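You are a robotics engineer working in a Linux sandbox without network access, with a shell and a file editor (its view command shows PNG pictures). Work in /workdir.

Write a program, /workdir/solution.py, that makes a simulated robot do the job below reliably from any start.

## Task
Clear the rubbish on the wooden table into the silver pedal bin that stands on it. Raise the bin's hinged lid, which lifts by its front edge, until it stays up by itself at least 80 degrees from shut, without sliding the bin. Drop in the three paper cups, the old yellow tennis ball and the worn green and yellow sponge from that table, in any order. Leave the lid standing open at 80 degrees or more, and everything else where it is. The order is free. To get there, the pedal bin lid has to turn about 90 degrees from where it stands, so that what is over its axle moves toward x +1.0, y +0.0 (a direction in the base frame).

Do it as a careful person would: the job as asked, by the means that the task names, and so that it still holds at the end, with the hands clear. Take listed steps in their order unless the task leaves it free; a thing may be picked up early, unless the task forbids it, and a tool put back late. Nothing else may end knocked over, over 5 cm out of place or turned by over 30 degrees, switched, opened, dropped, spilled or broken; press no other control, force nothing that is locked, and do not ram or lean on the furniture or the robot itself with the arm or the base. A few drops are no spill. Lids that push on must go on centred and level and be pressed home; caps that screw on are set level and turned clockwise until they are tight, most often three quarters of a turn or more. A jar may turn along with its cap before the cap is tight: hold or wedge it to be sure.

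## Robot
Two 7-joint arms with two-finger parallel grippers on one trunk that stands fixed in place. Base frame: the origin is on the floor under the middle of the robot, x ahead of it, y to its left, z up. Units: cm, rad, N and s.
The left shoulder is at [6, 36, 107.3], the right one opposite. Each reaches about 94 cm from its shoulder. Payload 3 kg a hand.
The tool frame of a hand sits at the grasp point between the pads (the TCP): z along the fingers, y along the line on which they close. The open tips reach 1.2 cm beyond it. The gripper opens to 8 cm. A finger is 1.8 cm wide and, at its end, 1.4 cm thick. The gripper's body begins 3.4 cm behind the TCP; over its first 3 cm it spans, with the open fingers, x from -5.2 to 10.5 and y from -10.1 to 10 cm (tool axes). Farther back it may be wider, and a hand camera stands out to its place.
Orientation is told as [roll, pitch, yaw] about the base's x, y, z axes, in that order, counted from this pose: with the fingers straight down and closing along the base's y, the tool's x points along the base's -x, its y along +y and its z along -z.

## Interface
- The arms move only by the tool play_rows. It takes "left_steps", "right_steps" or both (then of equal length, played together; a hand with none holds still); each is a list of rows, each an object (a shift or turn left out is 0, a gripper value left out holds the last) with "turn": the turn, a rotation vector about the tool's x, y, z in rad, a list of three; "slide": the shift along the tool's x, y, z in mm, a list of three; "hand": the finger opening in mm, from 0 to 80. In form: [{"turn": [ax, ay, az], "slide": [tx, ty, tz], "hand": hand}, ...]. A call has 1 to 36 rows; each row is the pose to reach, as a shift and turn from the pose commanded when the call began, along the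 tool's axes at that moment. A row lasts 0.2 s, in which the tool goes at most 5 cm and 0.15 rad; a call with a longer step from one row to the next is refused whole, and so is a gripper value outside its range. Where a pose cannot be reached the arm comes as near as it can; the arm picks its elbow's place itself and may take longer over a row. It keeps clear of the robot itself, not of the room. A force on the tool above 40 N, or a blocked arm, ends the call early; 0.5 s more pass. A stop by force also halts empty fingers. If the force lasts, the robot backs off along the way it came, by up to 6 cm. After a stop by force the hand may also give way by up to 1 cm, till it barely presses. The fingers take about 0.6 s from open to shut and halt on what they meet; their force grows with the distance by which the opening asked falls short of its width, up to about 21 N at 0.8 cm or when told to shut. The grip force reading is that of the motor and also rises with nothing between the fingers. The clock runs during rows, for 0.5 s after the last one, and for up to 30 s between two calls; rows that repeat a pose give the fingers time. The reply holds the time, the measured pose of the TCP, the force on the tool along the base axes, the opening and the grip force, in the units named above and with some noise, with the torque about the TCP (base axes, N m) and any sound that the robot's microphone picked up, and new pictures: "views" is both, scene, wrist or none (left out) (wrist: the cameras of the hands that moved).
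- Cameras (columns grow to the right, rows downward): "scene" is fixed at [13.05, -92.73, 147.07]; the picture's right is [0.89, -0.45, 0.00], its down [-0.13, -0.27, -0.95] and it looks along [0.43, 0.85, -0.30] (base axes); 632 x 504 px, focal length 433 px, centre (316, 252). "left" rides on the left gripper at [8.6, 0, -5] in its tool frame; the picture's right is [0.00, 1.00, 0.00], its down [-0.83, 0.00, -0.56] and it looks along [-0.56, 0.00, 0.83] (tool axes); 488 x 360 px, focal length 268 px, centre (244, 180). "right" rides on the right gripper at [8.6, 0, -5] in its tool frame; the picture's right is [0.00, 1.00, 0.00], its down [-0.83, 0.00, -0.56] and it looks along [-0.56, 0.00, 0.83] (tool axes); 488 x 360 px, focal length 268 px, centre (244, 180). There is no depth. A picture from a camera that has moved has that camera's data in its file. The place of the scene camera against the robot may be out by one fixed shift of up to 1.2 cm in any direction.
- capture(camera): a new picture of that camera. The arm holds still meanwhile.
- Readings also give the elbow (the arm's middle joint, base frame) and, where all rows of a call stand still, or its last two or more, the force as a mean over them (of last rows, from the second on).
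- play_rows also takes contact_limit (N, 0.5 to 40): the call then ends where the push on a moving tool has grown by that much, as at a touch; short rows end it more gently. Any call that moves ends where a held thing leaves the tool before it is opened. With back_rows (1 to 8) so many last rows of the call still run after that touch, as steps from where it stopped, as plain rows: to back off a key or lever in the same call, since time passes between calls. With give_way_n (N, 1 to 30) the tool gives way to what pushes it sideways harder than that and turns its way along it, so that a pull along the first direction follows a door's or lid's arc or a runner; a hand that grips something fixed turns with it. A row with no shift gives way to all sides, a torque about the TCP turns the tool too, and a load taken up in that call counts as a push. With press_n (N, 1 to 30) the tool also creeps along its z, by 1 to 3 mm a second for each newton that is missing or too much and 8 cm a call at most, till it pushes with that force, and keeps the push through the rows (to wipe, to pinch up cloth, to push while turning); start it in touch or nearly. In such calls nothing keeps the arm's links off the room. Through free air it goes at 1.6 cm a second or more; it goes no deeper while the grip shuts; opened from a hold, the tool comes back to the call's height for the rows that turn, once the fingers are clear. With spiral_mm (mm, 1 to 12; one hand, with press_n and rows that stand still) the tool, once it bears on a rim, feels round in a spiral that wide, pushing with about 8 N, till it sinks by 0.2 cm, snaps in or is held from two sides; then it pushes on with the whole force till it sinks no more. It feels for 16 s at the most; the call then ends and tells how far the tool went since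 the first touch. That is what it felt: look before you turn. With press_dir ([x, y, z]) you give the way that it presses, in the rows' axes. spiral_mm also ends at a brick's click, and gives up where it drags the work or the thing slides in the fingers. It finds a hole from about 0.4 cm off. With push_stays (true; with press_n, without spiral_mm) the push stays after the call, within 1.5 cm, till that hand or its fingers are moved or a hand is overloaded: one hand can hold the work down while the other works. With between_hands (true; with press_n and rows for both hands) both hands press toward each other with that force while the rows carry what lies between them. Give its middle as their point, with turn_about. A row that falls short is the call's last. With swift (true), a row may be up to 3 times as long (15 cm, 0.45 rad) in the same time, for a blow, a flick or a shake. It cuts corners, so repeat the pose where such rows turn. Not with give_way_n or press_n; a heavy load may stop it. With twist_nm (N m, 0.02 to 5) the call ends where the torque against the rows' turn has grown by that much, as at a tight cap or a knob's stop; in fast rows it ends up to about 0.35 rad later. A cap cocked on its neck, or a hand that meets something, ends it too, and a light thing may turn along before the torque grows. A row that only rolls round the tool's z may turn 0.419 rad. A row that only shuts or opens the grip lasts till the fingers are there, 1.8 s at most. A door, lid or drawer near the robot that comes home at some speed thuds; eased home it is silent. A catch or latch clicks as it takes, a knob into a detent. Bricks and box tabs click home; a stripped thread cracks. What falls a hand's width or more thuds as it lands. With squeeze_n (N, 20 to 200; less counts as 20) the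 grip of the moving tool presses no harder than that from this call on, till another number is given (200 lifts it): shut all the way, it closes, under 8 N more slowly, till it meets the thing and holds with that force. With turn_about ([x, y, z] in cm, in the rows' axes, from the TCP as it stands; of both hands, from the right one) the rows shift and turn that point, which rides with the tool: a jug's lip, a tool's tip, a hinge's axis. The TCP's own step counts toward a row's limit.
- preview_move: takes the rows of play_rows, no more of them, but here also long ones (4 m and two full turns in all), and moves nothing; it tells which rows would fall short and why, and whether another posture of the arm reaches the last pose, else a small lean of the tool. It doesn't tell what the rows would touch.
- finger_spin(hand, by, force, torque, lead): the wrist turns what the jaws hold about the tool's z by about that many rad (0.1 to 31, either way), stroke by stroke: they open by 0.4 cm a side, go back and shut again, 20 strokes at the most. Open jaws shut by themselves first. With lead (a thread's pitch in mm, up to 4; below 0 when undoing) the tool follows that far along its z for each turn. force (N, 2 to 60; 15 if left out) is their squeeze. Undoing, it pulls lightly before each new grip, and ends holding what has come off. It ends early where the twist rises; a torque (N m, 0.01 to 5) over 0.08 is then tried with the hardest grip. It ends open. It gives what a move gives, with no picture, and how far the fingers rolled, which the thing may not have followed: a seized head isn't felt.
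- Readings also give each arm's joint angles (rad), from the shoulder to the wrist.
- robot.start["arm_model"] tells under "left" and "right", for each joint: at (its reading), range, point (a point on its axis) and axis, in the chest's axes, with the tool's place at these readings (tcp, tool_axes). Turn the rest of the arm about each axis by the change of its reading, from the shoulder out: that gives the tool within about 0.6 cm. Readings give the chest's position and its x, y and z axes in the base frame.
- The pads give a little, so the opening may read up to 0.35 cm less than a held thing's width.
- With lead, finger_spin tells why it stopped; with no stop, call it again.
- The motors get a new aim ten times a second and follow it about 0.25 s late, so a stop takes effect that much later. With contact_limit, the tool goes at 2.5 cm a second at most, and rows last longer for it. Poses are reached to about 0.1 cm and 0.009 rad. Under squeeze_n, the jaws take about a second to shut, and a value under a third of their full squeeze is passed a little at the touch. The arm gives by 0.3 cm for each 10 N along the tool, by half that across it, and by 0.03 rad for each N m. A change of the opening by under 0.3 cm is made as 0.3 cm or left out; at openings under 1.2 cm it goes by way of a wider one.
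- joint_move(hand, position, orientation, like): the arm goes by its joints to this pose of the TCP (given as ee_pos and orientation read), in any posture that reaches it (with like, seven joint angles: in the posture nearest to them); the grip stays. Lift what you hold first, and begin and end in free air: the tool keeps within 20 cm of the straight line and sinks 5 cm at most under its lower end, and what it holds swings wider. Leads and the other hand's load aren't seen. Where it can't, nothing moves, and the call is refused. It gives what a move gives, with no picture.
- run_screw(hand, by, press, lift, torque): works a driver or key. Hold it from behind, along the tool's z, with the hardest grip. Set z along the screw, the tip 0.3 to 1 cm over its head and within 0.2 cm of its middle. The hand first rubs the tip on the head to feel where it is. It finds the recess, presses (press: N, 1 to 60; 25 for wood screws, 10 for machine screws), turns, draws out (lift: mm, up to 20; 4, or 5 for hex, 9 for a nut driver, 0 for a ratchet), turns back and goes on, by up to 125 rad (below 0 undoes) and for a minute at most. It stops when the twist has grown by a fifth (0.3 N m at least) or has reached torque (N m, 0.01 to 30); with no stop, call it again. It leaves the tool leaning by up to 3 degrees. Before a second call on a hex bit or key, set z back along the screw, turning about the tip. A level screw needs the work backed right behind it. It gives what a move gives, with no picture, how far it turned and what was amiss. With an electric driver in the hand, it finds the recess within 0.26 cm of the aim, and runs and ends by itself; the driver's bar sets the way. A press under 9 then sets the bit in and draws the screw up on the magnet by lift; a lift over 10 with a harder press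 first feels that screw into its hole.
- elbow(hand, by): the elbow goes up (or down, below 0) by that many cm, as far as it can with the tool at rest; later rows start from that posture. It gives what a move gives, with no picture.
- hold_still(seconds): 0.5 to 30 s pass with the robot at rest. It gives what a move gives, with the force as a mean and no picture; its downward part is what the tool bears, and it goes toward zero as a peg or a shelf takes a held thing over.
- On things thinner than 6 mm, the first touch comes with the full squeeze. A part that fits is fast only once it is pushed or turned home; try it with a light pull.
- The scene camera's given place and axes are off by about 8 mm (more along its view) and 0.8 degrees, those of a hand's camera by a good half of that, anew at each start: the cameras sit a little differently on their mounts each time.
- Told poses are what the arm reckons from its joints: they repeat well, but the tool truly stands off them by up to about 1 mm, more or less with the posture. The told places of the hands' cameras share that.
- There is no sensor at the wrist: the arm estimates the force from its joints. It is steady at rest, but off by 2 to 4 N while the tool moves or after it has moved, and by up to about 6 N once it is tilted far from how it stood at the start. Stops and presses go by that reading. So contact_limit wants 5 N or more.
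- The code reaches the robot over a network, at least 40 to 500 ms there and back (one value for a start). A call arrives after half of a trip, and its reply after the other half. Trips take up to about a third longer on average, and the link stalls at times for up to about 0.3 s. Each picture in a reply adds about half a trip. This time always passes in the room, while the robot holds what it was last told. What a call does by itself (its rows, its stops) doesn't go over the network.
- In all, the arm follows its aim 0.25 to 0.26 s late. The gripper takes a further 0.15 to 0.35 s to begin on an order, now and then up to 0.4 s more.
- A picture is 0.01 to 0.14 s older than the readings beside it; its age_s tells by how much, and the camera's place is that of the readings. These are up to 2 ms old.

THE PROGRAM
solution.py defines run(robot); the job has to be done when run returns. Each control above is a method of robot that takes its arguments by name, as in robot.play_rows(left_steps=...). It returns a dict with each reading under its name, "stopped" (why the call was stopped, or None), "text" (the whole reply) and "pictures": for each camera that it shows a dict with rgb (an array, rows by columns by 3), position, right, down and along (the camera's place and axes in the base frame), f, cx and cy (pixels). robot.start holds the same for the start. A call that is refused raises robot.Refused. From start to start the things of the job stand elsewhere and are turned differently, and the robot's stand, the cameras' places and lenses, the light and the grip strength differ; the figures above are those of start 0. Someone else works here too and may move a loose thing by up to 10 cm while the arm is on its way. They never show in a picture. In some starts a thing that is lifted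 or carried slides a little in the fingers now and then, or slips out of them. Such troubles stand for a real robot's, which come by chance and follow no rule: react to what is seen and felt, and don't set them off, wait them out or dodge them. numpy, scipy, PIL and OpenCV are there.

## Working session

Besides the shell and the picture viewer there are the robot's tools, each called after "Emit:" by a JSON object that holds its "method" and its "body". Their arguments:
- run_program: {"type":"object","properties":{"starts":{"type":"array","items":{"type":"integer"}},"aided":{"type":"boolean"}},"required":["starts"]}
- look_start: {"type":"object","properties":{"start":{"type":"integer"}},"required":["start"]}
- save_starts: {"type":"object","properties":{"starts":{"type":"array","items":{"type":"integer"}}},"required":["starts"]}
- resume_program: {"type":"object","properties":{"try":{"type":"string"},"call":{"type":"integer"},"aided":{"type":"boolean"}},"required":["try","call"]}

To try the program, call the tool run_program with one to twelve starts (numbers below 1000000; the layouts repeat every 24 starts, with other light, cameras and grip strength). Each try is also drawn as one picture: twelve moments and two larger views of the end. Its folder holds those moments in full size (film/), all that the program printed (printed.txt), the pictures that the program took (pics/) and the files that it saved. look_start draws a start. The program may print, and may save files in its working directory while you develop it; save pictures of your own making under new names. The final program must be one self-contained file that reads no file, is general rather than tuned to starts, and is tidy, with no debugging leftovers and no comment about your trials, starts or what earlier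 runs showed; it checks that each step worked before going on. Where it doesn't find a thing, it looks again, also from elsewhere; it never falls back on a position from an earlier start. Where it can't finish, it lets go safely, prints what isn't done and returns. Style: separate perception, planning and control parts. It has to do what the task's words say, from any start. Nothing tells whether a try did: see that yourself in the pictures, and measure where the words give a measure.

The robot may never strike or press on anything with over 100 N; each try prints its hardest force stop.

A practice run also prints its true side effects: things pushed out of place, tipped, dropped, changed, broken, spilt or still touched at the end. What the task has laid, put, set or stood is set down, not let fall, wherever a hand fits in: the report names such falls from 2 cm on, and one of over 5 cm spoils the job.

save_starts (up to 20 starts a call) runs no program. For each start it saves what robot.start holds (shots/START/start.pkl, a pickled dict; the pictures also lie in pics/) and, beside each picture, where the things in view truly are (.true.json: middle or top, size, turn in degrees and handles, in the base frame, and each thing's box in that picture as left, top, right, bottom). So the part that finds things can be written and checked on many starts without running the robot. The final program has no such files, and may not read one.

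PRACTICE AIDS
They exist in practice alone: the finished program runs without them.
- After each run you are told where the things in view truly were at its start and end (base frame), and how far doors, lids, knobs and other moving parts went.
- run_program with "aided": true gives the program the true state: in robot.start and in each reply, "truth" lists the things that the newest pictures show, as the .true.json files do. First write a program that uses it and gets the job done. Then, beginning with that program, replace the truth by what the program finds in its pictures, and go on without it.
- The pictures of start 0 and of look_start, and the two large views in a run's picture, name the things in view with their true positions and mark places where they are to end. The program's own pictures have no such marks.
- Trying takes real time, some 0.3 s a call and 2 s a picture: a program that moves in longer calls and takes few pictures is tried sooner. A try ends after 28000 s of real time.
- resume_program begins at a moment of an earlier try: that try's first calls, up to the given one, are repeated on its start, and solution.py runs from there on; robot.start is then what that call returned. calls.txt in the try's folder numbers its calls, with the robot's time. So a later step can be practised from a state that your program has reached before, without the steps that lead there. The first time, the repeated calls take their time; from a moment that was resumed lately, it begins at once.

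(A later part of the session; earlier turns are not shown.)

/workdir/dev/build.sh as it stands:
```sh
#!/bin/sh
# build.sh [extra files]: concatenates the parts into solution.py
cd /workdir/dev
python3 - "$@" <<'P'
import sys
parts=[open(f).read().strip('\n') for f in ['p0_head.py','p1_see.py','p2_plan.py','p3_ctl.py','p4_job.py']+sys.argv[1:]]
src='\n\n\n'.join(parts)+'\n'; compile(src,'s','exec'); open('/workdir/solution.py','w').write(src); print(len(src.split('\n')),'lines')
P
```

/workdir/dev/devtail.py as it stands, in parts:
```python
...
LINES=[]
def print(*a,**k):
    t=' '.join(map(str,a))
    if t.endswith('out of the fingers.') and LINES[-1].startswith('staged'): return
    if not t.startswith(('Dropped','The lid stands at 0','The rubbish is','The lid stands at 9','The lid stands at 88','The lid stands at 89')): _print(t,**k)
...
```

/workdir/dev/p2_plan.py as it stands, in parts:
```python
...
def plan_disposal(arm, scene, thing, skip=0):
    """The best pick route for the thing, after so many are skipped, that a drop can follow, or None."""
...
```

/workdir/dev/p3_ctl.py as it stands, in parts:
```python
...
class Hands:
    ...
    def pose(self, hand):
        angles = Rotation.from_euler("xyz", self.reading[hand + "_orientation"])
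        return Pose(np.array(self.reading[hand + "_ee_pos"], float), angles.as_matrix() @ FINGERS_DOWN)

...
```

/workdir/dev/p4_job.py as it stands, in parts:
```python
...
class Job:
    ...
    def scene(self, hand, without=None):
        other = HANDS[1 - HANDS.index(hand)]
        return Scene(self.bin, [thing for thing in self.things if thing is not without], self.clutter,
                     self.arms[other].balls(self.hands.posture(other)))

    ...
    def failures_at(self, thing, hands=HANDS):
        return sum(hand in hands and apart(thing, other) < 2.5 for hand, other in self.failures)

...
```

Emit:
{"method": "run_program", "body": {"starts": [240,242,243,244,245,246,247,248,249,250,251,255]}}

```text
start 240: the program ran to its end; ended at 444 s after 173 calls; force stops 0; side effects: none; picture: runs/027_start240/film.png
truly, at the start (base frame, cm): pedal bin lid middle [74.9, -10.0, 112.3], turned to -0.0 degrees (shut 0.0, open 94.0); paper cup middle [65.1, -37.1, 81.6], turned -116.0 degrees; pedal bin middle [75.0, -10.0, 93.2], turned -90.0 degrees; paper cup middle [60.1, 23.6, 81.6], turned 112.0 degrees; paper cup middle [79.7, -35.8, 81.6], turned -142.0 degrees; tennis ball middle [78.4, 22.4, 79.3], turned 37.0 degrees; sponge middle [47.1, 26.5, 77.6]
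truly, at the end (base frame, cm): pedal bin lid middle [88.9, -10.0, 123.5], turned to 89.8 degrees (shut 0.0, open 94.0); pedal bin middle [75.0, -10.0, 93.2], turned -90.0 degrees
truly, parts that move: pedal bin lid turns from 0 (shut) to 94 (open) degrees: -0 at the start, -0 to 89.8 on the way, 89.8 at the end; pedal turns from 0 (shut) to 6 (open) degrees: -0 at the start, -0 to -0 on the way, -0 at the end; table box left latch turns from 0 (shut) to 150 (open) degrees: 148 at the start, 148 to 148 on the way, 148 at the end; table box carry handle turns from 0 (shut) to 92 (open) degrees: -0 at the start, -0 to -0 on the way, -0 at the end
Setback: the cup is not where it was seen before.

start 242: the program ran to its end; ended at 346 s after 149 calls; force stops 0; side effects: none; picture: runs/027_start242/film.png
truly, at the start (base frame, cm): pedal bin lid middle [59.9, -15.0, 112.3], turned to -0.0 degrees (shut 0.0, open 94.0); paper cup middle [51.0, -34.0, 81.6], turned -11.0 degrees; pedal bin middle [60.0, -15.0, 93.2], turned -90.0 degrees; paper cup middle [49.3, 12.9, 81.6], turned -114.0 degrees; paper cup middle [84.0, -34.6, 81.6], turned -9.0 degrees; tennis ball middle [72.4, 7.6, 79.3], turned -105.0 degrees; sponge middle [32.9, 12.4, 77.6]
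truly, at the end (base frame, cm): pedal bin lid middle [73.8, -15.0, 123.5], turned to 89.5 degrees (shut 0.0, open 94.0); pedal bin middle [60.0, -15.0, 93.2], turned -90.0 degrees
truly, parts that move: pedal bin lid turns from 0 (shut) to 94 (open) degrees: -0 at the start, -0 to 89.5 on the way, 89.5 at the end; pedal turns from 0 (shut) to 6 (open) degrees: -0 at the start, -0 to -0 on the way, -0 at the end; table box left latch turns from 0 (shut) to 150 (open) degrees: 148 at the start, 148 to 148 on the way, 148 at the end; table box carry handle turns from 0 (shut) to 92 (open) degrees: -0 at the start, -0 to -0 on the way, -0 at the end

start 243: the program ran to its end; ended at 345 s after 149 calls; force stops 0; side effects: none; picture: runs/027_start243/film.png
truly, at the start (base frame, cm): pedal bin lid middle [64.9, -5.0, 112.3], turned to -0.0 degrees (shut 0.0, open 94.0); paper cup middle [50.8, -29.8, 81.6], turned -111.0 degrees; pedal bin middle [65.0, -5.0, 93.2], turned -90.0 degrees; paper cup middle [51.3, 20.8, 81.6], turned -161.0 degrees; paper cup middle [84.8, -32.5, 81.6], turned -25.0 degrees; tennis ball middle [66.3, 27.5, 79.3], turned -2.0 degrees; sponge middle [33.7, 2.9, 77.6]
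truly, at the end (base frame, cm): pedal bin lid middle [78.9, -5.0, 123.5], turned to 89.9 degrees (shut 0.0, open 94.0); pedal bin middle [65.0, -5.0, 93.2], turned -90.0 degrees; paper cup middle [63.0, -0.4, 97.0], turned -1.0 degrees
truly, parts that move: pedal bin lid turns from 0 (shut) to 94 (open) degrees: -0 at the start, -0 to 89.9 on the way, 89.9 at the end; pedal turns from 0 (shut) to 6 (open) degrees: -0 at the start, -0 to -0 on the way, -0 at the end; table box left latch turns from 0 (shut) to 150 (open) degrees: 148 at the start, 148 to 148 on the way, 148 at the end; table box carry handle turns from 0 (shut) to 92 (open) degrees: -0 at the start, -0 to -0 on the way, -0 at the end

start 244: the program ran to its end; ended at 345 s after 147 calls; force stops 0; side effects: none; picture: runs/027_start244/film.png
truly, at the start (base frame, cm): pedal bin lid middle [64.9, 5.0, 112.3], turned to -0.0 degrees (shut 0.0, open 94.0); paper cup middle [54.2, -26.0, 81.6], turned 162.0 degrees; pedal bin middle [65.0, 5.0, 93.2], turned -90.0 degrees; paper cup middle [52.4, 35.5, 81.6], turned -88.0 degrees; paper cup middle [84.4, -21.2, 81.6], turned 134.0 degrees; tennis ball middle [85.3, 35.9, 79.3], turned -8.0 degrees; sponge middle [31.3, 34.8, 77.6]
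truly, at the end (base frame, cm): pedal bin lid middle [78.9, 5.0, 123.5], turned to 89.9 degrees (shut 0.0, open 94.0); pedal bin middle [65.0, 5.0, 93.2], turned -90.0 degrees
truly, parts that move: pedal bin lid turns from 0 (shut) to 94 (open) degrees: -0 at the start, -0 to 89.9 on the way, 89.9 at the end; pedal turns from 0 (shut) to 6 (open) degrees: -0 at the start, -0 to -0 on the way, -0 at the end; table box left latch turns from 0 (shut) to 150 (open) degrees: 148 at the start, 148 to 148 on the way, 148 at the end; table box right latch turns from 0 (shut) to 150 (open) degrees: 148 at the start, 148 to 148 on the way, 148 at the end; table box carry handle turns from 0 (shut) to 92 (open) degrees: -0 at the start, -0 to -0 on the way, -0 at the end

start 245: the program ran to its end; ended at 432 s after 171 calls; force stops 0; side effects: none; picture: runs/027_start245/film.png
truly, at the start (base frame, cm): pedal bin lid middle [69.9, -5.0, 112.3], turned to -0.0 degrees (shut 0.0, open 94.0); paper cup middle [56.7, -30.5, 81.6], turned -176.0 degrees; pedal bin middle [70.0, -5.0, 93.2], turned -90.0 degrees; paper cup middle [61.2, 23.6, 81.6], turned 20.0 degrees; paper cup middle [85.6, -32.6, 81.6], turned -120.0 degrees; tennis ball middle [87.4, 16.1, 79.3], turned -64.0 degrees; sponge middle [38.2, -9.7, 77.6]
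truly, at the end (base frame, cm): pedal bin lid middle [84.0, -5.0, 123.5], turned to 90.3 degrees (shut 0.0, open 94.0); pedal bin middle [70.0, -5.0, 93.2], turned -90.0 degrees
truly, parts that move: pedal bin lid turns from 0 (shut) to 94 (open) degrees: -0 at the start, -0 to 90.3 on the way, 90.3 at the end; pedal turns from 0 (shut) to 6 (open) degrees: -0 at the start, -0 to -0 on the way, -0 at the end; table box left latch turns from 0 (shut) to 150 (open) degrees: 148 at the start, 148 to 148 on the way, 148 at the end; table box carry handle turns from 0 (shut) to 92 (open) degrees: -0 at the start, -0 to -0 on the way, -0 at the end
The lid stands at 86 degrees.
Setback: the cup is not where it was seen before.
The lid stands at 87 degrees.

start 246: the program ran to its end; ended at 396 s after 149 calls; force stops 0; side effects: none; picture: runs/027_start246/film.png
truly, at the start (base frame, cm): pedal bin lid middle [69.9, 10.0, 112.3], turned to -0.0 degrees (shut 0.0, open 94.0); paper cup middle [61.2, -10.7, 81.6], turned 87.0 degrees; pedal bin middle [70.0, 10.0, 93.2], turned -90.0 degrees; paper cup middle [55.6, 40.3, 81.6], turned -175.0 degrees; paper cup middle [83.8, -9.9, 81.6], turned 150.0 degrees; tennis ball middle [84.0, 29.1, 79.3], turned 72.0 degrees; sponge middle [38.9, 24.5, 77.6]
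truly, at the end (base frame, cm): pedal bin lid middle [83.8, 10.0, 123.5], turned to 89.5 degrees (shut 0.0, open 94.0); pedal bin middle [70.0, 10.0, 93.2], turned -90.0 degrees
truly, parts that move: pedal bin lid turns from 0 (shut) to 94 (open) degrees: -0 at the start, -0 to 89.5 on the way, 89.5 at the end; pedal turns from 0 (shut) to 6 (open) degrees: -0 at the start, -0 to -0 on the way, -0 at the end; table box left latch turns from 0 (shut) to 150 (open) degrees: 148 at the start, 148 to 148 on the way, 148 at the end; table box carry handle turns from 0 (shut) to 92 (open) degrees: -0 at the start, -0 to -0 on the way, -0 at the end

start 247: the program ran to its end; ended at 366 s after 147 calls; force stops 0; side effects: none; picture: runs/027_start247/film.png
truly, at the start (base frame, cm): pedal bin lid middle [59.9, -5.0, 112.3], turned to -0.0 degrees (shut 0.0, open 94.0); paper cup middle [54.8, -27.4, 81.6], turned -2.0 degrees; pedal bin middle [60.0, -5.0, 93.2], turned -90.0 degrees; paper cup middle [50.6, 27.3, 81.6], turned -18.0 degrees; paper cup middle [76.2, -28.5, 81.6], turned 117.0 degrees; tennis ball middle [75.1, 13.4, 79.3], turned -92.0 degrees; sponge middle [37.7, 2.4, 77.6]
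truly, at the end (base frame, cm): pedal bin lid middle [73.7, -5.0, 123.5], turned to 89.2 degrees (shut 0.0, open 94.0); pedal bin middle [60.0, -5.0, 93.2], turned -90.0 degrees
truly, parts that move: pedal bin lid turns from 0 (shut) to 94 (open) degrees: -0 at the start, -0 to 89.2 on the way, 89.2 at the end; pedal turns from 0 (shut) to 6 (open) degrees: -0 at the start, -0 to -0 on the way, -0 at the end; table box left latch turns from 0 (shut) to 150 (open) degrees: 148 at the start, 148 to 148 on the way, 148 at the end; table box carry handle turns from 0 (shut) to 92 (open) degrees: -0 at the start, -0 to -0 on the way, -0 at the end

start 248: the program ran to its end; ended at 339 s after 149 calls; force stops 0; side effects: none; picture: runs/027_start248/film.png
truly, at the start (base frame, cm): pedal bin lid middle [64.9, 0.0, 112.3], turned to -0.0 degrees (shut 0.0, open 94.0); paper cup middle [54.4, -20.9, 81.6], turned 121.0 degrees; pedal bin middle [65.0, 0.0, 93.2], turned -90.0 degrees; paper cup middle [55.2, 21.5, 81.6], turned -80.0 degrees; paper cup middle [75.3, -22.3, 81.6], turned 50.0 degrees; tennis ball middle [66.8, 18.3, 79.3], turned -86.0 degrees; sponge middle [33.4, 19.1, 77.6]
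truly, at the end (base frame, cm): pedal bin lid middle [78.6, 0.0, 123.5], turned to 88.4 degrees (shut 0.0, open 94.0); pedal bin middle [65.0, 0.0, 93.2], turned -90.0 degrees
truly, parts that move: pedal bin lid turns from 0 (shut) to 94 (open) degrees: -0 at the start, -0 to 88.4 on the way, 88.4 at the end; pedal turns from 0 (shut) to 6 (open) degrees: -0 at the start, -0 to -0 on the way, -0 at the end; table box left latch turns from 0 (shut) to 150 (open) degrees: 148 at the start, 148 to 148 on the way, 148 at the end; table box carry handle turns from 0 (shut) to 92 (open) degrees: -0 at the start, -0 to -0 on the way, -0 at the end

start 249: the program ran to its end; ended at 364 s after 151 calls; force stops 0; side effects: none; picture: runs/027_start249/film.png
truly, at the start (base frame, cm): pedal bin lid middle [69.9, 5.0, 112.3], turned to -0.0 degrees (shut 0.0, open 94.0); paper cup middle [56.9, -24.0, 81.6], turned -20.0 degrees; pedal bin middle [70.0, 5.0, 93.2], turned -90.0 degrees; paper cup middle [57.9, 40.6, 81.6], turned 59.0 degrees; paper cup middle [84.6, -22.2, 81.6], turned 19.0 degrees; tennis ball middle [78.0, 38.7, 79.3], turned 71.0 degrees; sponge middle [38.3, 27.8, 77.6]
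truly, at the end (base frame, cm): pedal bin lid middle [83.8, 5.0, 123.5], turned to 89.6 degrees (shut 0.0, open 94.0); pedal bin middle [70.0, 5.0, 93.2], turned -90.0 degrees
truly, parts that move: pedal bin lid turns from 0 (shut) to 94 (open) degrees: -0 at the start, -0 to 89.6 on the way, 89.6 at the end; pedal turns from 0 (shut) to 6 (open) degrees: -0 at the start, -0 to -0 on the way, -0 at the end; table box left latch turns from 0 (shut) to 150 (open) degrees: 148 at the start, 148 to 148 on the way, 148 at the end; table box carry handle turns from 0 (shut) to 92 (open) degrees: -0 at the start, -0 to -0 on the way, -0 at the end

start 250: the program ran to its end; ended at 497 s after 208 calls; force stops 0; side effects: none; picture: runs/027_start250/film.png
truly, at the start (base frame, cm): pedal bin lid middle [59.9, -5.0, 112.3], turned to -0.0 degrees (shut 0.0, open 94.0); paper cup middle [46.2, -29.5, 81.6], turned -91.0 degrees; pedal bin middle [60.0, -5.0, 93.2], turned -90.0 degrees; paper cup middle [60.3, 26.6, 81.6], turned -148.0 degrees; paper cup middle [85.4, -34.0, 81.6], turned 159.0 degrees; tennis ball middle [81.1, 14.8, 79.3], turned -125.0 degrees; sponge middle [29.1, 2.4, 77.6]
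truly, at the end (base frame, cm): pedal bin lid middle [73.9, -5.0, 123.5], turned to 89.9 degrees (shut 0.0, open 94.0); pedal bin middle [60.0, -5.0, 93.2], turned -90.0 degrees
truly, parts that move: pedal bin lid turns from 0 (shut) to 94 (open) degrees: -0 at the start, -0 to 89.9 on the way, 89.9 at the end; pedal turns from 0 (shut) to 6 (open) degrees: -0 at the start, -0 to -0 on the way, -0 at the end; table box left latch turns from 0 (shut) to 150 (open) degrees: 148 at the start, 148 to 148 on the way, 148 at the end; table box carry handle turns from 0 (shut) to 92 (open) degrees: -0 at the start, -0 to -0 on the way, -0 at the end
Setback: the cup is not where it was seen before.
   [160 play_rows] stopped in row 5 (right hand): the held thing left the tool; the commanded pose is now the  ['cup [ 85.6 -34. ] up1.0 s0.78/0.51 d0.6 right c2.1 n156 tilt21 o4.5']
Setback: the cup slipped out of the fingers.
   cup dq0.31 gap7.4/4.4 sh0.93 sw-0.5
   cup [ 69.9 -23.1] up0.1 s0.89/0.85 d0.5 right c6.6 n188 tilt28 o8.0

start 251: the program ran to its end; ended at 334 s after 151 calls; force stops 0; side effects: none; picture: runs/027_start251/film.png
truly, at the start (base frame, cm): pedal bin lid middle [59.9, -5.0, 112.3], turned to -0.0 degrees (shut 0.0, open 94.0); paper cup middle [51.7, -25.2, 81.6], turned -25.0 degrees; pedal bin middle [60.0, -5.0, 93.2], turned -90.0 degrees; paper cup middle [52.2, 15.3, 81.6], turned -12.0 degrees; paper cup middle [67.0, -28.6, 81.6], turned -29.0 degrees; tennis ball middle [46.3, 31.6, 79.3], turned 18.0 degrees; sponge middle [28.9, -0.1, 77.6]
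truly, at the end (base frame, cm): pedal bin lid middle [73.8, -5.0, 123.5], turned to 89.2 degrees (shut 0.0, open 94.0); pedal bin middle [60.0, -5.0, 93.2], turned -90.0 degrees; paper cup middle [65.4, -2.2, 87.0], turned 15.0 degrees
truly, parts that move: pedal bin lid turns from 0 (shut) to 94 (open) degrees: -0 at the start, -0 to 89.2 on the way, 89.2 at the end; pedal turns from 0 (shut) to 6 (open) degrees: -0 at the start, -0 to -0 on the way, -0 at the end; table box left latch turns from 0 (shut) to 150 (open) degrees: 148 at the start, 148 to 148 on the way, 148 at the end; table box carry handle turns from 0 (shut) to 92 (open) degrees: -0 at the start, -0 to -0 on the way, -0 at the end

start 255: the program ran to its end; ended at 366 s after 145 calls; force stops 0; side effects: none; picture: runs/027_start255/film.png
truly, at the start (base frame, cm): pedal bin lid middle [64.9, 0.0, 112.3], turned to -0.0 degrees (shut 0.0, open 94.0); paper cup middle [58.2, -29.7, 81.6], turned 34.0 degrees; pedal bin middle [65.0, 0.0, 93.2], turned -90.0 degrees; paper cup middle [71.9, 28.6, 81.6], turned 112.0 degrees; paper cup middle [81.2, -26.0, 81.6], turned 168.0 degrees; tennis ball middle [52.7, 38.1, 79.3], turned 8.0 degrees; sponge middle [59.7, 22.0, 77.6]
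truly, at the end (base frame, cm): pedal bin lid middle [78.7, 0.0, 123.5], turned to 89.0 degrees (shut 0.0, open 94.0); pedal bin middle [65.0, 0.0, 93.2], turned -90.0 degrees
truly, parts that move: pedal bin lid turns from 0 (shut) to 94 (open) degrees: -0 at the start, -0 to 89 on the way, 89 at the end; pedal turns from 0 (shut) to 6 (open) degrees: -0 at the start, -0 to -0 on the way, -0 at the end; table box left latch turns from 0 (shut) to 150 (open) degrees: 148 at the start, 148 to 148 on the way, 148 at the end; table box carry handle turns from 0 (shut) to 92 (open) degrees: -0 at the start, -0 to -0 on the way, -0 at the end
The lid stands at 87 degrees.
The lid stands at 87 degrees.
```

Emit:
{"method": "run_program", "body": {"starts": [481,485,486,490,492,493,494,496,497,498,499,505]}}

```text
start 481: the program ran to its end; ended at 410 s after 149 calls; force stops 0; side effects: none; picture: runs/028_start481/film.png
truly, at the start (base frame, cm): pedal bin lid middle [64.9, 10.0, 112.3], turned to -0.0 degrees (shut 0.0, open 94.0); paper cup middle [70.5, -18.7, 81.6], turned 103.0 degrees; pedal bin middle [65.0, 10.0, 93.2], turned -90.0 degrees; paper cup middle [72.9, 37.2, 81.6], turned 85.0 degrees; paper cup middle [83.8, -1.3, 81.6], turned 84.0 degrees; tennis ball middle [84.6, 35.8, 79.3], turned 122.0 degrees; sponge middle [36.2, 23.2, 77.6]
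truly, at the end (base frame, cm): pedal bin lid middle [78.9, 10.0, 123.5], turned to 89.8 degrees (shut 0.0, open 94.0); pedal bin middle [65.0, 10.0, 93.2], turned -90.0 degrees; paper cup middle [68.4, 6.5, 91.2], turned 78.0 degrees
truly, parts that move: pedal bin lid turns from 0 (shut) to 94 (open) degrees: -0 at the start, -0 to 89.8 on the way, 89.8 at the end; pedal turns from 0 (shut) to 6 (open) degrees: -0 at the start, -0 to -0 on the way, -0 at the end; table box left latch turns from 0 (shut) to 150 (open) degrees: 148 at the start, 148 to 148 on the way, 148 at the end; table box carry handle turns from 0 (shut) to 92 (open) degrees: -0 at the start, -0 to -0 on the way, -0 at the end
   cup [83.9 -1. ] up1.0 s0.77/0.68 d0.8 right c6.7 n129 tilt40 o4.5

start 485: the program ran to its end; ended at 336 s after 147 calls; force stops 0; side effects: none; picture: runs/028_start485/film.png
truly, at the start (base frame, cm): pedal bin lid middle [69.9, -5.0, 112.3], turned to -0.0 degrees (shut 0.0, open 94.0); paper cup middle [56.7, -30.5, 81.6], turned -176.0 degrees; pedal bin middle [70.0, -5.0, 93.2], turned -90.0 degrees; paper cup middle [61.2, 23.6, 81.6], turned 20.0 degrees; paper cup middle [85.6, -32.6, 81.6], turned -120.0 degrees; tennis ball middle [87.4, 16.1, 79.3], turned -64.0 degrees; sponge middle [38.2, -9.7, 77.6]
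truly, at the end (base frame, cm): pedal bin lid middle [83.6, -5.0, 123.5], turned to 88.4 degrees (shut 0.0, open 94.0); pedal bin middle [70.0, -5.0, 93.2], turned -90.0 degrees
truly, parts that move: pedal bin lid turns from 0 (shut) to 94 (open) degrees: -0 at the start, -0 to 88.4 on the way, 88.4 at the end; pedal turns from 0 (shut) to 6 (open) degrees: -0 at the start, -0 to -0 on the way, -0 at the end; table box left latch turns from 0 (shut) to 150 (open) degrees: 148 at the start, 148 to 148 on the way, 148 at the end; table box carry handle turns from 0 (shut) to 92 (open) degrees: -0 at the start, -0 to -0 on the way, -0 at the end

start 486: the program ran to its end; ended at 363 s after 147 calls; force stops 0; side effects: none; picture: runs/028_start486/film.png
truly, at the start (base frame, cm): pedal bin lid middle [69.9, 10.0, 112.3], turned to -0.0 degrees (shut 0.0, open 94.0); paper cup middle [61.2, -10.7, 81.6], turned 87.0 degrees; pedal bin middle [70.0, 10.0, 93.2], turned -90.0 degrees; paper cup middle [55.6, 40.3, 81.6], turned -175.0 degrees; paper cup middle [83.8, -9.9, 81.6], turned 150.0 degrees; tennis ball middle [84.0, 29.1, 79.3], turned 72.0 degrees; sponge middle [38.9, 24.5, 77.6]
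truly, at the end (base frame, cm): pedal bin lid middle [83.8, 10.0, 123.5], turned to 89.5 degrees (shut 0.0, open 94.0); pedal bin middle [70.0, 10.0, 93.2], turned -90.0 degrees
truly, parts that move: pedal bin lid turns from 0 (shut) to 94 (open) degrees: -0 at the start, -0 to 89.5 on the way, 89.5 at the end; pedal turns from 0 (shut) to 6 (open) degrees: -0 at the start, -0 to -0 on the way, -0 at the end; table box left latch turns from 0 (shut) to 150 (open) degrees: 148 at the start, 148 to 148 on the way, 148 at the end; table box carry handle turns from 0 (shut) to 92 (open) degrees: -0 at the start, -0 to -0 on the way, -0 at the end

start 490: the program ran to its end; ended at 328 s after 149 calls; force stops 0; side effects: none; picture: runs/028_start490/film.png
truly, at the start (base frame, cm): pedal bin lid middle [59.9, -5.0, 112.3], turned to -0.0 degrees (shut 0.0, open 94.0); paper cup middle [46.2, -29.5, 81.6], turned -91.0 degrees; pedal bin middle [60.0, -5.0, 93.2], turned -90.0 degrees; paper cup middle [60.3, 26.6, 81.6], turned -148.0 degrees; paper cup middle [85.4, -34.0, 81.6], turned 159.0 degrees; tennis ball middle [81.1, 14.8, 79.3], turned -125.0 degrees; sponge middle [29.1, 2.4, 77.6]
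truly, at the end (base frame, cm): pedal bin lid middle [73.8, -5.0, 123.5], turned to 89.3 degrees (shut 0.0, open 94.0); paper cup middle [63.1, -0.4, 86.8], turned -40.0 degrees; pedal bin middle [60.0, -5.0, 93.2], turned -90.0 degrees
truly, parts that move: pedal bin lid turns from 0 (shut) to 94 (open) degrees: -0 at the start, -0 to 89.3 on the way, 89.3 at the end; pedal turns from 0 (shut) to 6 (open) degrees: -0 at the start, -0 to -0 on the way, -0 at the end; table box left latch turns from 0 (shut) to 150 (open) degrees: 148 at the start, 148 to 148 on the way, 148 at the end; table box carry handle turns from 0 (shut) to 92 (open) degrees: -0 at the start, -0 to -0 on the way, -0 at the end

start 492: the program ran to its end; ended at 344 s after 147 calls; force stops 0; side effects: none; picture: runs/028_start492/film.png
truly, at the start (base frame, cm): pedal bin lid middle [64.9, 0.0, 112.3], turned to -0.0 degrees (shut 0.0, open 94.0); paper cup middle [60.2, -24.1, 81.6], turned 180.0 degrees; pedal bin middle [65.0, 0.0, 93.2], turned -90.0 degrees; paper cup middle [50.5, 38.5, 81.6], turned -77.0 degrees; paper cup middle [72.4, -22.8, 81.6], turned -25.0 degrees; tennis ball middle [68.6, 20.1, 79.3], turned 131.0 degrees; sponge middle [28.4, 34.1, 77.6]
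truly, at the end (base frame, cm): pedal bin lid middle [78.8, 0.0, 123.5], turned to 89.4 degrees (shut 0.0, open 94.0); pedal bin middle [65.0, 0.0, 93.2], turned -90.0 degrees; paper cup middle [68.2, 2.5, 90.2], turned -52.0 degrees
truly, parts that move: pedal bin lid turns from 0 (shut) to 94 (open) degrees: -0 at the start, -0 to 89.4 on the way, 89.4 at the end; pedal turns from 0 (shut) to 6 (open) degrees: -0 at the start, -0 to -0 on the way, -0 at the end; table box left latch turns from 0 (shut) to 150 (open) degrees: 148 at the start, 148 to 148 on the way, 148 at the end; table box carry handle turns from 0 (shut) to 92 (open) degrees: -0 at the start, -0 to -0 on the way, -0 at the end
   sponge [28.4 33.9] up1.0 s0.95/0.99 d0.4 left c8.9 n43 tilt40 o8.0

start 493: the program ran to its end; ended at 367 s after 147 calls; force stops 0; side effects: none; picture: runs/028_start493/film.png
truly, at the start (base frame, cm): pedal bin lid middle [74.9, 5.0, 112.3], turned to -0.0 degrees (shut 0.0, open 94.0); paper cup middle [61.5, -26.2, 81.6], turned -25.0 degrees; pedal bin middle [75.0, 5.0, 93.2], turned -90.0 degrees; paper cup middle [87.4, 28.7, 81.6], turned 47.0 degrees; paper cup middle [76.0, -21.3, 81.6], turned -118.0 degrees; tennis ball middle [61.4, 41.0, 79.3], turned 49.0 degrees; sponge middle [53.8, 11.8, 77.6]
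truly, at the end (base frame, cm): pedal bin lid middle [88.9, 5.0, 123.5], turned to 89.9 degrees (shut 0.0, open 94.0); pedal bin middle [75.0, 5.0, 93.2], turned -90.0 degrees
truly, parts that move: pedal bin lid turns from 0 (shut) to 94 (open) degrees: -0 at the start, -0 to 89.9 on the way, 89.9 at the end; pedal turns from 0 (shut) to 6 (open) degrees: -0 at the start, -0 to -0 on the way, -0 at the end; table box left latch turns from 0 (shut) to 150 (open) degrees: 148 at the start, 148 to 148 on the way, 148 at the end; table box right latch turns from 0 (shut) to 150 (open) degrees: 148 at the start, 148 to 148 on the way, 148 at the end; table box carry handle turns from 0 (shut) to 92 (open) degrees: -0 at the start, -0 to -0 on the way, -0 at the end
   sponge [53.7 11.6] up1.0 s0.87/0.82 d0.6 right c9.7 n42 tilt20 o8.0

start 494: the program ran to its end; ended at 405 s after 150 calls; force stops 0; side effects: none; picture: runs/028_start494/film.png
truly, at the start (base frame, cm): pedal bin lid middle [64.9, -10.0, 112.3], turned to -0.0 degrees (shut 0.0, open 94.0); paper cup middle [56.1, -31.8, 81.6], turned -81.0 degrees; pedal bin middle [65.0, -10.0, 93.2], turned -90.0 degrees; paper cup middle [54.2, 10.6, 81.6], turned -32.0 degrees; paper cup middle [88.9, -28.0, 81.6], turned 80.0 degrees; tennis ball middle [70.1, 13.5, 79.3], turned 27.0 degrees; sponge middle [53.6, 25.7, 77.6]
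truly, at the end (base frame, cm): pedal bin lid middle [78.9, -10.0, 123.5], turned to 90.0 degrees (shut 0.0, open 94.0); pedal bin middle [65.0, -10.0, 93.2], turned -90.0 degrees; paper cup middle [65.4, -5.4, 90.7], turned 52.0 degrees
truly, parts that move: pedal bin lid turns from 0 (shut) to 94 (open) degrees: -0 at the start, -0 to 90 on the way, 90 at the end; pedal turns from 0 (shut) to 6 (open) degrees: -0 at the start, -0 to -0 on the way, -0 at the end; table box left latch turns from 0 (shut) to 150 (open) degrees: 148 at the start, 148 to 148 on the way, 148 at the end; table box carry handle turns from 0 (shut) to 92 (open) degrees: -0 at the start, -0 to -0 on the way, -0 at the end

start 496: the program ran to its end; ended at 349 s after 145 calls; force stops 0; side effects: none; picture: runs/028_start496/film.png
truly, at the start (base frame, cm): pedal bin lid middle [59.9, -5.0, 112.3], turned to -0.0 degrees (shut 0.0, open 94.0); paper cup middle [61.7, -35.6, 81.6], turned -132.0 degrees; pedal bin middle [60.0, -5.0, 93.2], turned -90.0 degrees; paper cup middle [46.1, 33.6, 81.6], turned -21.0 degrees; paper cup middle [80.7, -32.5, 81.6], turned -124.0 degrees; tennis ball middle [66.6, 29.7, 79.3], turned -6.0 degrees; sponge middle [34.4, -14.3, 77.6]
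truly, at the end (base frame, cm): pedal bin lid middle [73.7, -5.0, 123.5], turned to 88.9 degrees (shut 0.0, open 94.0); pedal bin middle [60.0, -5.0, 93.2], turned -90.0 degrees
truly, parts that move: pedal bin lid turns from 0 (shut) to 94 (open) degrees: -0 at the start, -0 to 88.9 on the way, 88.9 at the end; pedal turns from 0 (shut) to 6 (open) degrees: -0 at the start, -0 to -0 on the way, -0 at the end; table box left latch turns from 0 (shut) to 150 (open) degrees: 148 at the start, 148 to 148 on the way, 148 at the end; table box carry handle turns from 0 (shut) to 92 (open) degrees: -0 at the start, -0 to -0 on the way, -0 at the end; table box right latch turns from 0 (shut) to 150 (open) degrees: 148 at the start, 148 to 148 on the way, 148 at the end

start 497: the program ran to its end; ended at 374 s after 151 calls; force stops 0; side effects: none; picture: runs/028_start497/film.png
truly, at the start (base frame, cm): pedal bin lid middle [59.9, 10.0, 112.3], turned to -0.0 degrees (shut 0.0, open 94.0); paper cup middle [47.5, -21.9, 81.6], turned 85.0 degrees; pedal bin middle [60.0, 10.0, 93.2], turned -90.0 degrees; paper cup middle [51.6, 40.4, 81.6], turned -93.0 degrees; paper cup middle [59.6, -18.7, 81.6], turned -177.0 degrees; tennis ball middle [64.2, 40.8, 79.3], turned 95.0 degrees; sponge middle [34.4, 11.9, 77.6]
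truly, at the end (base frame, cm): pedal bin lid middle [73.9, 10.0, 123.5], turned to 89.8 degrees (shut 0.0, open 94.0); pedal bin middle [60.0, 10.0, 93.2], turned -90.0 degrees; paper cup middle [59.3, 14.3, 92.4], turned -174.0 degrees
truly, parts that move: pedal bin lid turns from 0 (shut) to 94 (open) degrees: -0 at the start, -0 to 89.8 on the way, 89.8 at the end; pedal turns from 0 (shut) to 6 (open) degrees: -0 at the start, -0 to -0 on the way, -0 at the end; table box left latch turns from 0 (shut) to 150 (open) degrees: 148 at the start, 148 to 148 on the way, 148 at the end; table box carry handle turns from 0 (shut) to 92 (open) degrees: -0 at the start, -0 to -0 on the way, -0 at the end

start 498: the program ran to its end; ended at 422 s after 163 calls; force stops 0; side effects: none; picture: runs/028_start498/film.png
truly, at the start (base frame, cm): pedal bin lid middle [59.9, 15.0, 112.3], turned to -0.0 degrees (shut 0.0, open 94.0); paper cup middle [50.7, -9.0, 81.6], turned -171.0 degrees; pedal bin middle [60.0, 15.0, 93.2], turned -90.0 degrees; paper cup middle [47.9, 42.0, 81.6], turned 77.0 degrees; paper cup middle [68.8, -7.0, 81.6], turned 38.0 degrees; tennis ball middle [82.2, 40.9, 79.3], turned -101.0 degrees; sponge middle [26.6, 23.4, 77.6]
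truly, at the end (base frame, cm): pedal bin lid middle [73.8, 15.0, 123.5], turned to 89.3 degrees (shut 0.0, open 94.0); paper cup middle [58.4, 7.3, 92.6], turned -138.0 degrees; pedal bin middle [60.0, 15.0, 93.2], turned -90.0 degrees; sponge middle [63.0, 20.6, 92.3]
truly, parts that move: pedal bin lid turns from 0 (shut) to 94 (open) degrees: -0 at the start, -0 to 89.3 on the way, 89.3 at the end; pedal turns from 0 (shut) to 6 (open) degrees: -0 at the start, -0 to -0 on the way, -0 at the end; table box left latch turns from 0 (shut) to 150 (open) degrees: 148 at the start, 148 to 148 on the way, 148 at the end; table box carry handle turns from 0 (shut) to 92 (open) degrees: -0 at the start, -0 to -0 on the way, -0 at the end

start 499: the program ran to its end; ended at 536 s after 205 calls; force stops 0; side effects: none; picture: runs/028_start499/film.png
truly, at the start (base frame, cm): pedal bin lid middle [59.9, -5.0, 112.3], turned to -0.0 degrees (shut 0.0, open 94.0); paper cup middle [68.9, -29.7, 81.6], turned -51.0 degrees; pedal bin middle [60.0, -5.0, 93.2], turned -90.0 degrees; paper cup middle [45.9, 26.9, 81.6], turned 160.0 degrees; paper cup middle [83.5, -23.5, 81.6], turned -83.0 degrees; tennis ball middle [60.6, 21.6, 79.3], turned 22.0 degrees; sponge middle [28.9, 26.6, 77.6]
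truly, at the end (base frame, cm): pedal bin lid middle [73.8, -5.0, 123.5], turned to 89.5 degrees (shut 0.0, open 94.0); pedal bin middle [60.0, -5.0, 93.2], turned -90.0 degrees; paper cup middle [60.1, 0.0, 91.7], turned -65.0 degrees
truly, parts that move: pedal bin lid turns from 0 (shut) to 94 (open) degrees: -0 at the start, -0 to 89.5 on the way, 89.5 at the end; pedal turns from 0 (shut) to 6 (open) degrees: -0 at the start, -0 to -0 on the way, -0 at the end; table box left latch turns from 0 (shut) to 150 (open) degrees: 148 at the start, 148 to 148 on the way, 148 at the end; table box carry handle turns from 0 (shut) to 92 (open) degrees: -0 at the start, -0 to -0 on the way, -0 at the end; table box right latch turns from 0 (shut) to 150 (open) degrees: 148 at the start, 148 to 148 on the way, 148 at the end
   [68 play_rows] stopped in row 6 (right hand): the held thing left the tool; the commanded pose is now the  ['cup [45.7 27. ] up1.0 s0.84/0.82 d0.4 right c0.5 n65 tilt5 o4.5']
Setback: the cup slipped out of the fingers.
   cup [40.1 12.7] up0.1 s0.91/0.90 d0.0 right c1.8 n95 tilt10 o8.0
Setback: the cup is not where it was seen before.

start 505: the program ran to its end; ended at 351 s after 149 calls; force stops 0; side effects: none; picture: runs/028_start505/film.png
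truly, at the start (base frame, cm): pedal bin lid middle [64.9, 10.0, 112.3], turned to -0.0 degrees (shut 0.0, open 94.0); paper cup middle [70.5, -18.7, 81.6], turned 103.0 degrees; pedal bin middle [65.0, 10.0, 93.2], turned -90.0 degrees; paper cup middle [72.9, 37.2, 81.6], turned 85.0 degrees; paper cup middle [83.8, -1.3, 81.6], turned 83.0 degrees; tennis ball middle [84.6, 35.8, 79.3], turned 122.0 degrees; sponge middle [36.2, 23.2, 77.6]
truly, at the end (base frame, cm): pedal bin lid middle [78.8, 10.0, 123.5], turned to 89.7 degrees (shut 0.0, open 94.0); pedal bin middle [65.0, 10.0, 93.2], turned -90.0 degrees
truly, parts that move: pedal bin lid turns from 0 (shut) to 94 (open) degrees: -0 at the start, -0 to 89.7 on the way, 89.7 at the end; pedal turns from 0 (shut) to 6 (open) degrees: -0 at the start, -0 to -0 on the way, -0 at the end; table box left latch turns from 0 (shut) to 150 (open) degrees: 148 at the start, 148 to 148 on the way, 148 at the end; table box carry handle turns from 0 (shut) to 92 (open) degrees: -0 at the start, -0 to -0 on the way, -0 at the end
```

```bash
cd /workdir/dev; cat slip.py; cd ../runs; for d in 0*_start*; do if [ -f $d/printed.txt ] && ! grep -q "staged" $d/printed.txt && grep -q "left the tool" $d/printed.txt && [ -f $d/rd.txt ]; then for n in $(grep "left the tool" $d/printed.txt | sed 's/ *\[\([0-9]*\).*/\1/'); do echo "$d $(grep -m1 "\[$n " $d/printed.txt | sed "s/.*\['//" | cut -c1-24) | $(grep "^$n " $d/rd.txt | cut -c1-110)"; done; fi; done
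```

```text
import random,time as _t
random.seed(_t.time())
PLAN={'cup':[1,1,0],'ball':[int(random.random()<.4)],'sponge':[1]}; STATE={'k':None}
_go=Job.go
def go(self,hand,stations,way_out,**o):
    if STATE['k'] is not None and self.hands.holds_something(hand):
        if STATE['k']==0:
            STATE['k']=None; self.way_out=way_out
            self.hands.move(hand,[self.hands.pose(hand).toward(stations[0],random.uniform(.3,1))])
            LINES.append('staged slip at %s n%d'%(self.hands.pose(hand).place.round(),self.hands.robot.n))
            self.hands.grip(hand,8.0); self.hands.grip(hand,0.0); raise Setback('staged')
        STATE['k']-=1
    _go(self,hand,stations,way_out,**o)
Job.go=go
_d=Job.dispose_of
def d(self,route,thing):
    STATE['k']=random.choice([0,1,1,2]) if PLAN[thing.kind] and PLAN[thing.kind].pop(0) else None
    _d(self,route,thing)
Job.dispose_of=d
020_start58 cup [ 56.3 -33.3] up0.1  | 110 play_rows t268.8 62.08 L [ 31.   35.9 142.2] w7.99 f0.0 R [ 56.6 -31.2  80.2] w6.20 f24.2 
020_start58 cup [ 56.3 -33.3] up0.1  | 112 play_rows t271.3  L [ 31.   36.  142.2] w7.99 f0.0 R [ 56.5 -31.3  85.6] w6.40 f10.4 
022_start107 ball [46.4 31.4] up1.0 s | 70 play_rows t160.4  L [ 31.   36.  142.3] w8.01 f0.1 R [ 58.5  -4.8 113.8] w0.39 f0.0 thud
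022_start96 cup [60.2 23.7] up1.0 s0 | 67 play_rows t158.9  L [ 31.1  36.1 142.3] w8.01 f0.1 R [ 52.5  19.8 104.8] w0.00 f21.5 thud
022_start96 cup [48.2 25.2] up0.1 s0 | 95 play_rows t242.4  L [ 31.   36.1 142.3] w8.01 f0.1 R [51.2 24.2 92.3] w5.83 f0.1 
022_start96 cup [ 65.2 -36.9] up1.0  | 126 play_rows t325.7  L [ 31.   36.  142.3] w8.01 f0.0 R [ 60.7 -37.   97.5] w0.00 f21.1 
027_start250 cup [ 85.6 -34. ] up1.0  | 160 play_rows t386.2  L [ 31.   36.1 142.3] w7.95 f0.0 R [ 58.4 -21.1 125. ] w0.00 f26.0 thud
028_start499 cup [45.7 27. ] up1.0 s0 | 68 play_rows t171.2  L [ 31.   36.  142.3] w7.99 f0.2 R [ 41.3  17.3 111.4] w0.00 f25.2 
```

```bash
cd /workdir/dev; sed "s/^PLAN=.*/PLAN={'cup':[],'ball':[1],'sponge':[]}; STATE={'k':None}/" slip.py > slipball.py; cat >> slipball.py <<'E'
_choose=Job.choose
def choose(self):
    keep=self.things
    if self.due['ball']<=0: self.due={k:0 for k in self.due}; return None
    for thing in [t for t in keep if t.kind=='ball']:
        routes = [plan_disposal(arm, self.scene(hand, thing), thing, self.failures_at(thing, [hand])) for hand, arm in self.arms.items()]
        print('ball at',thing.pose.place.round(),[r and round(r.cost,1) for r in routes],LINES[-1] if 'staged' in LINES[-1] else '')
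        if any(routes) and self.failures_at(thing)<4: return min(filter(None, routes), key=lambda route: route.cost+ 2 * self.failures_at(thing, [route.hand])), thing
Job.choose=choose
E
./build.sh devtail.py slipball.py
```

```text
1420 lines
```

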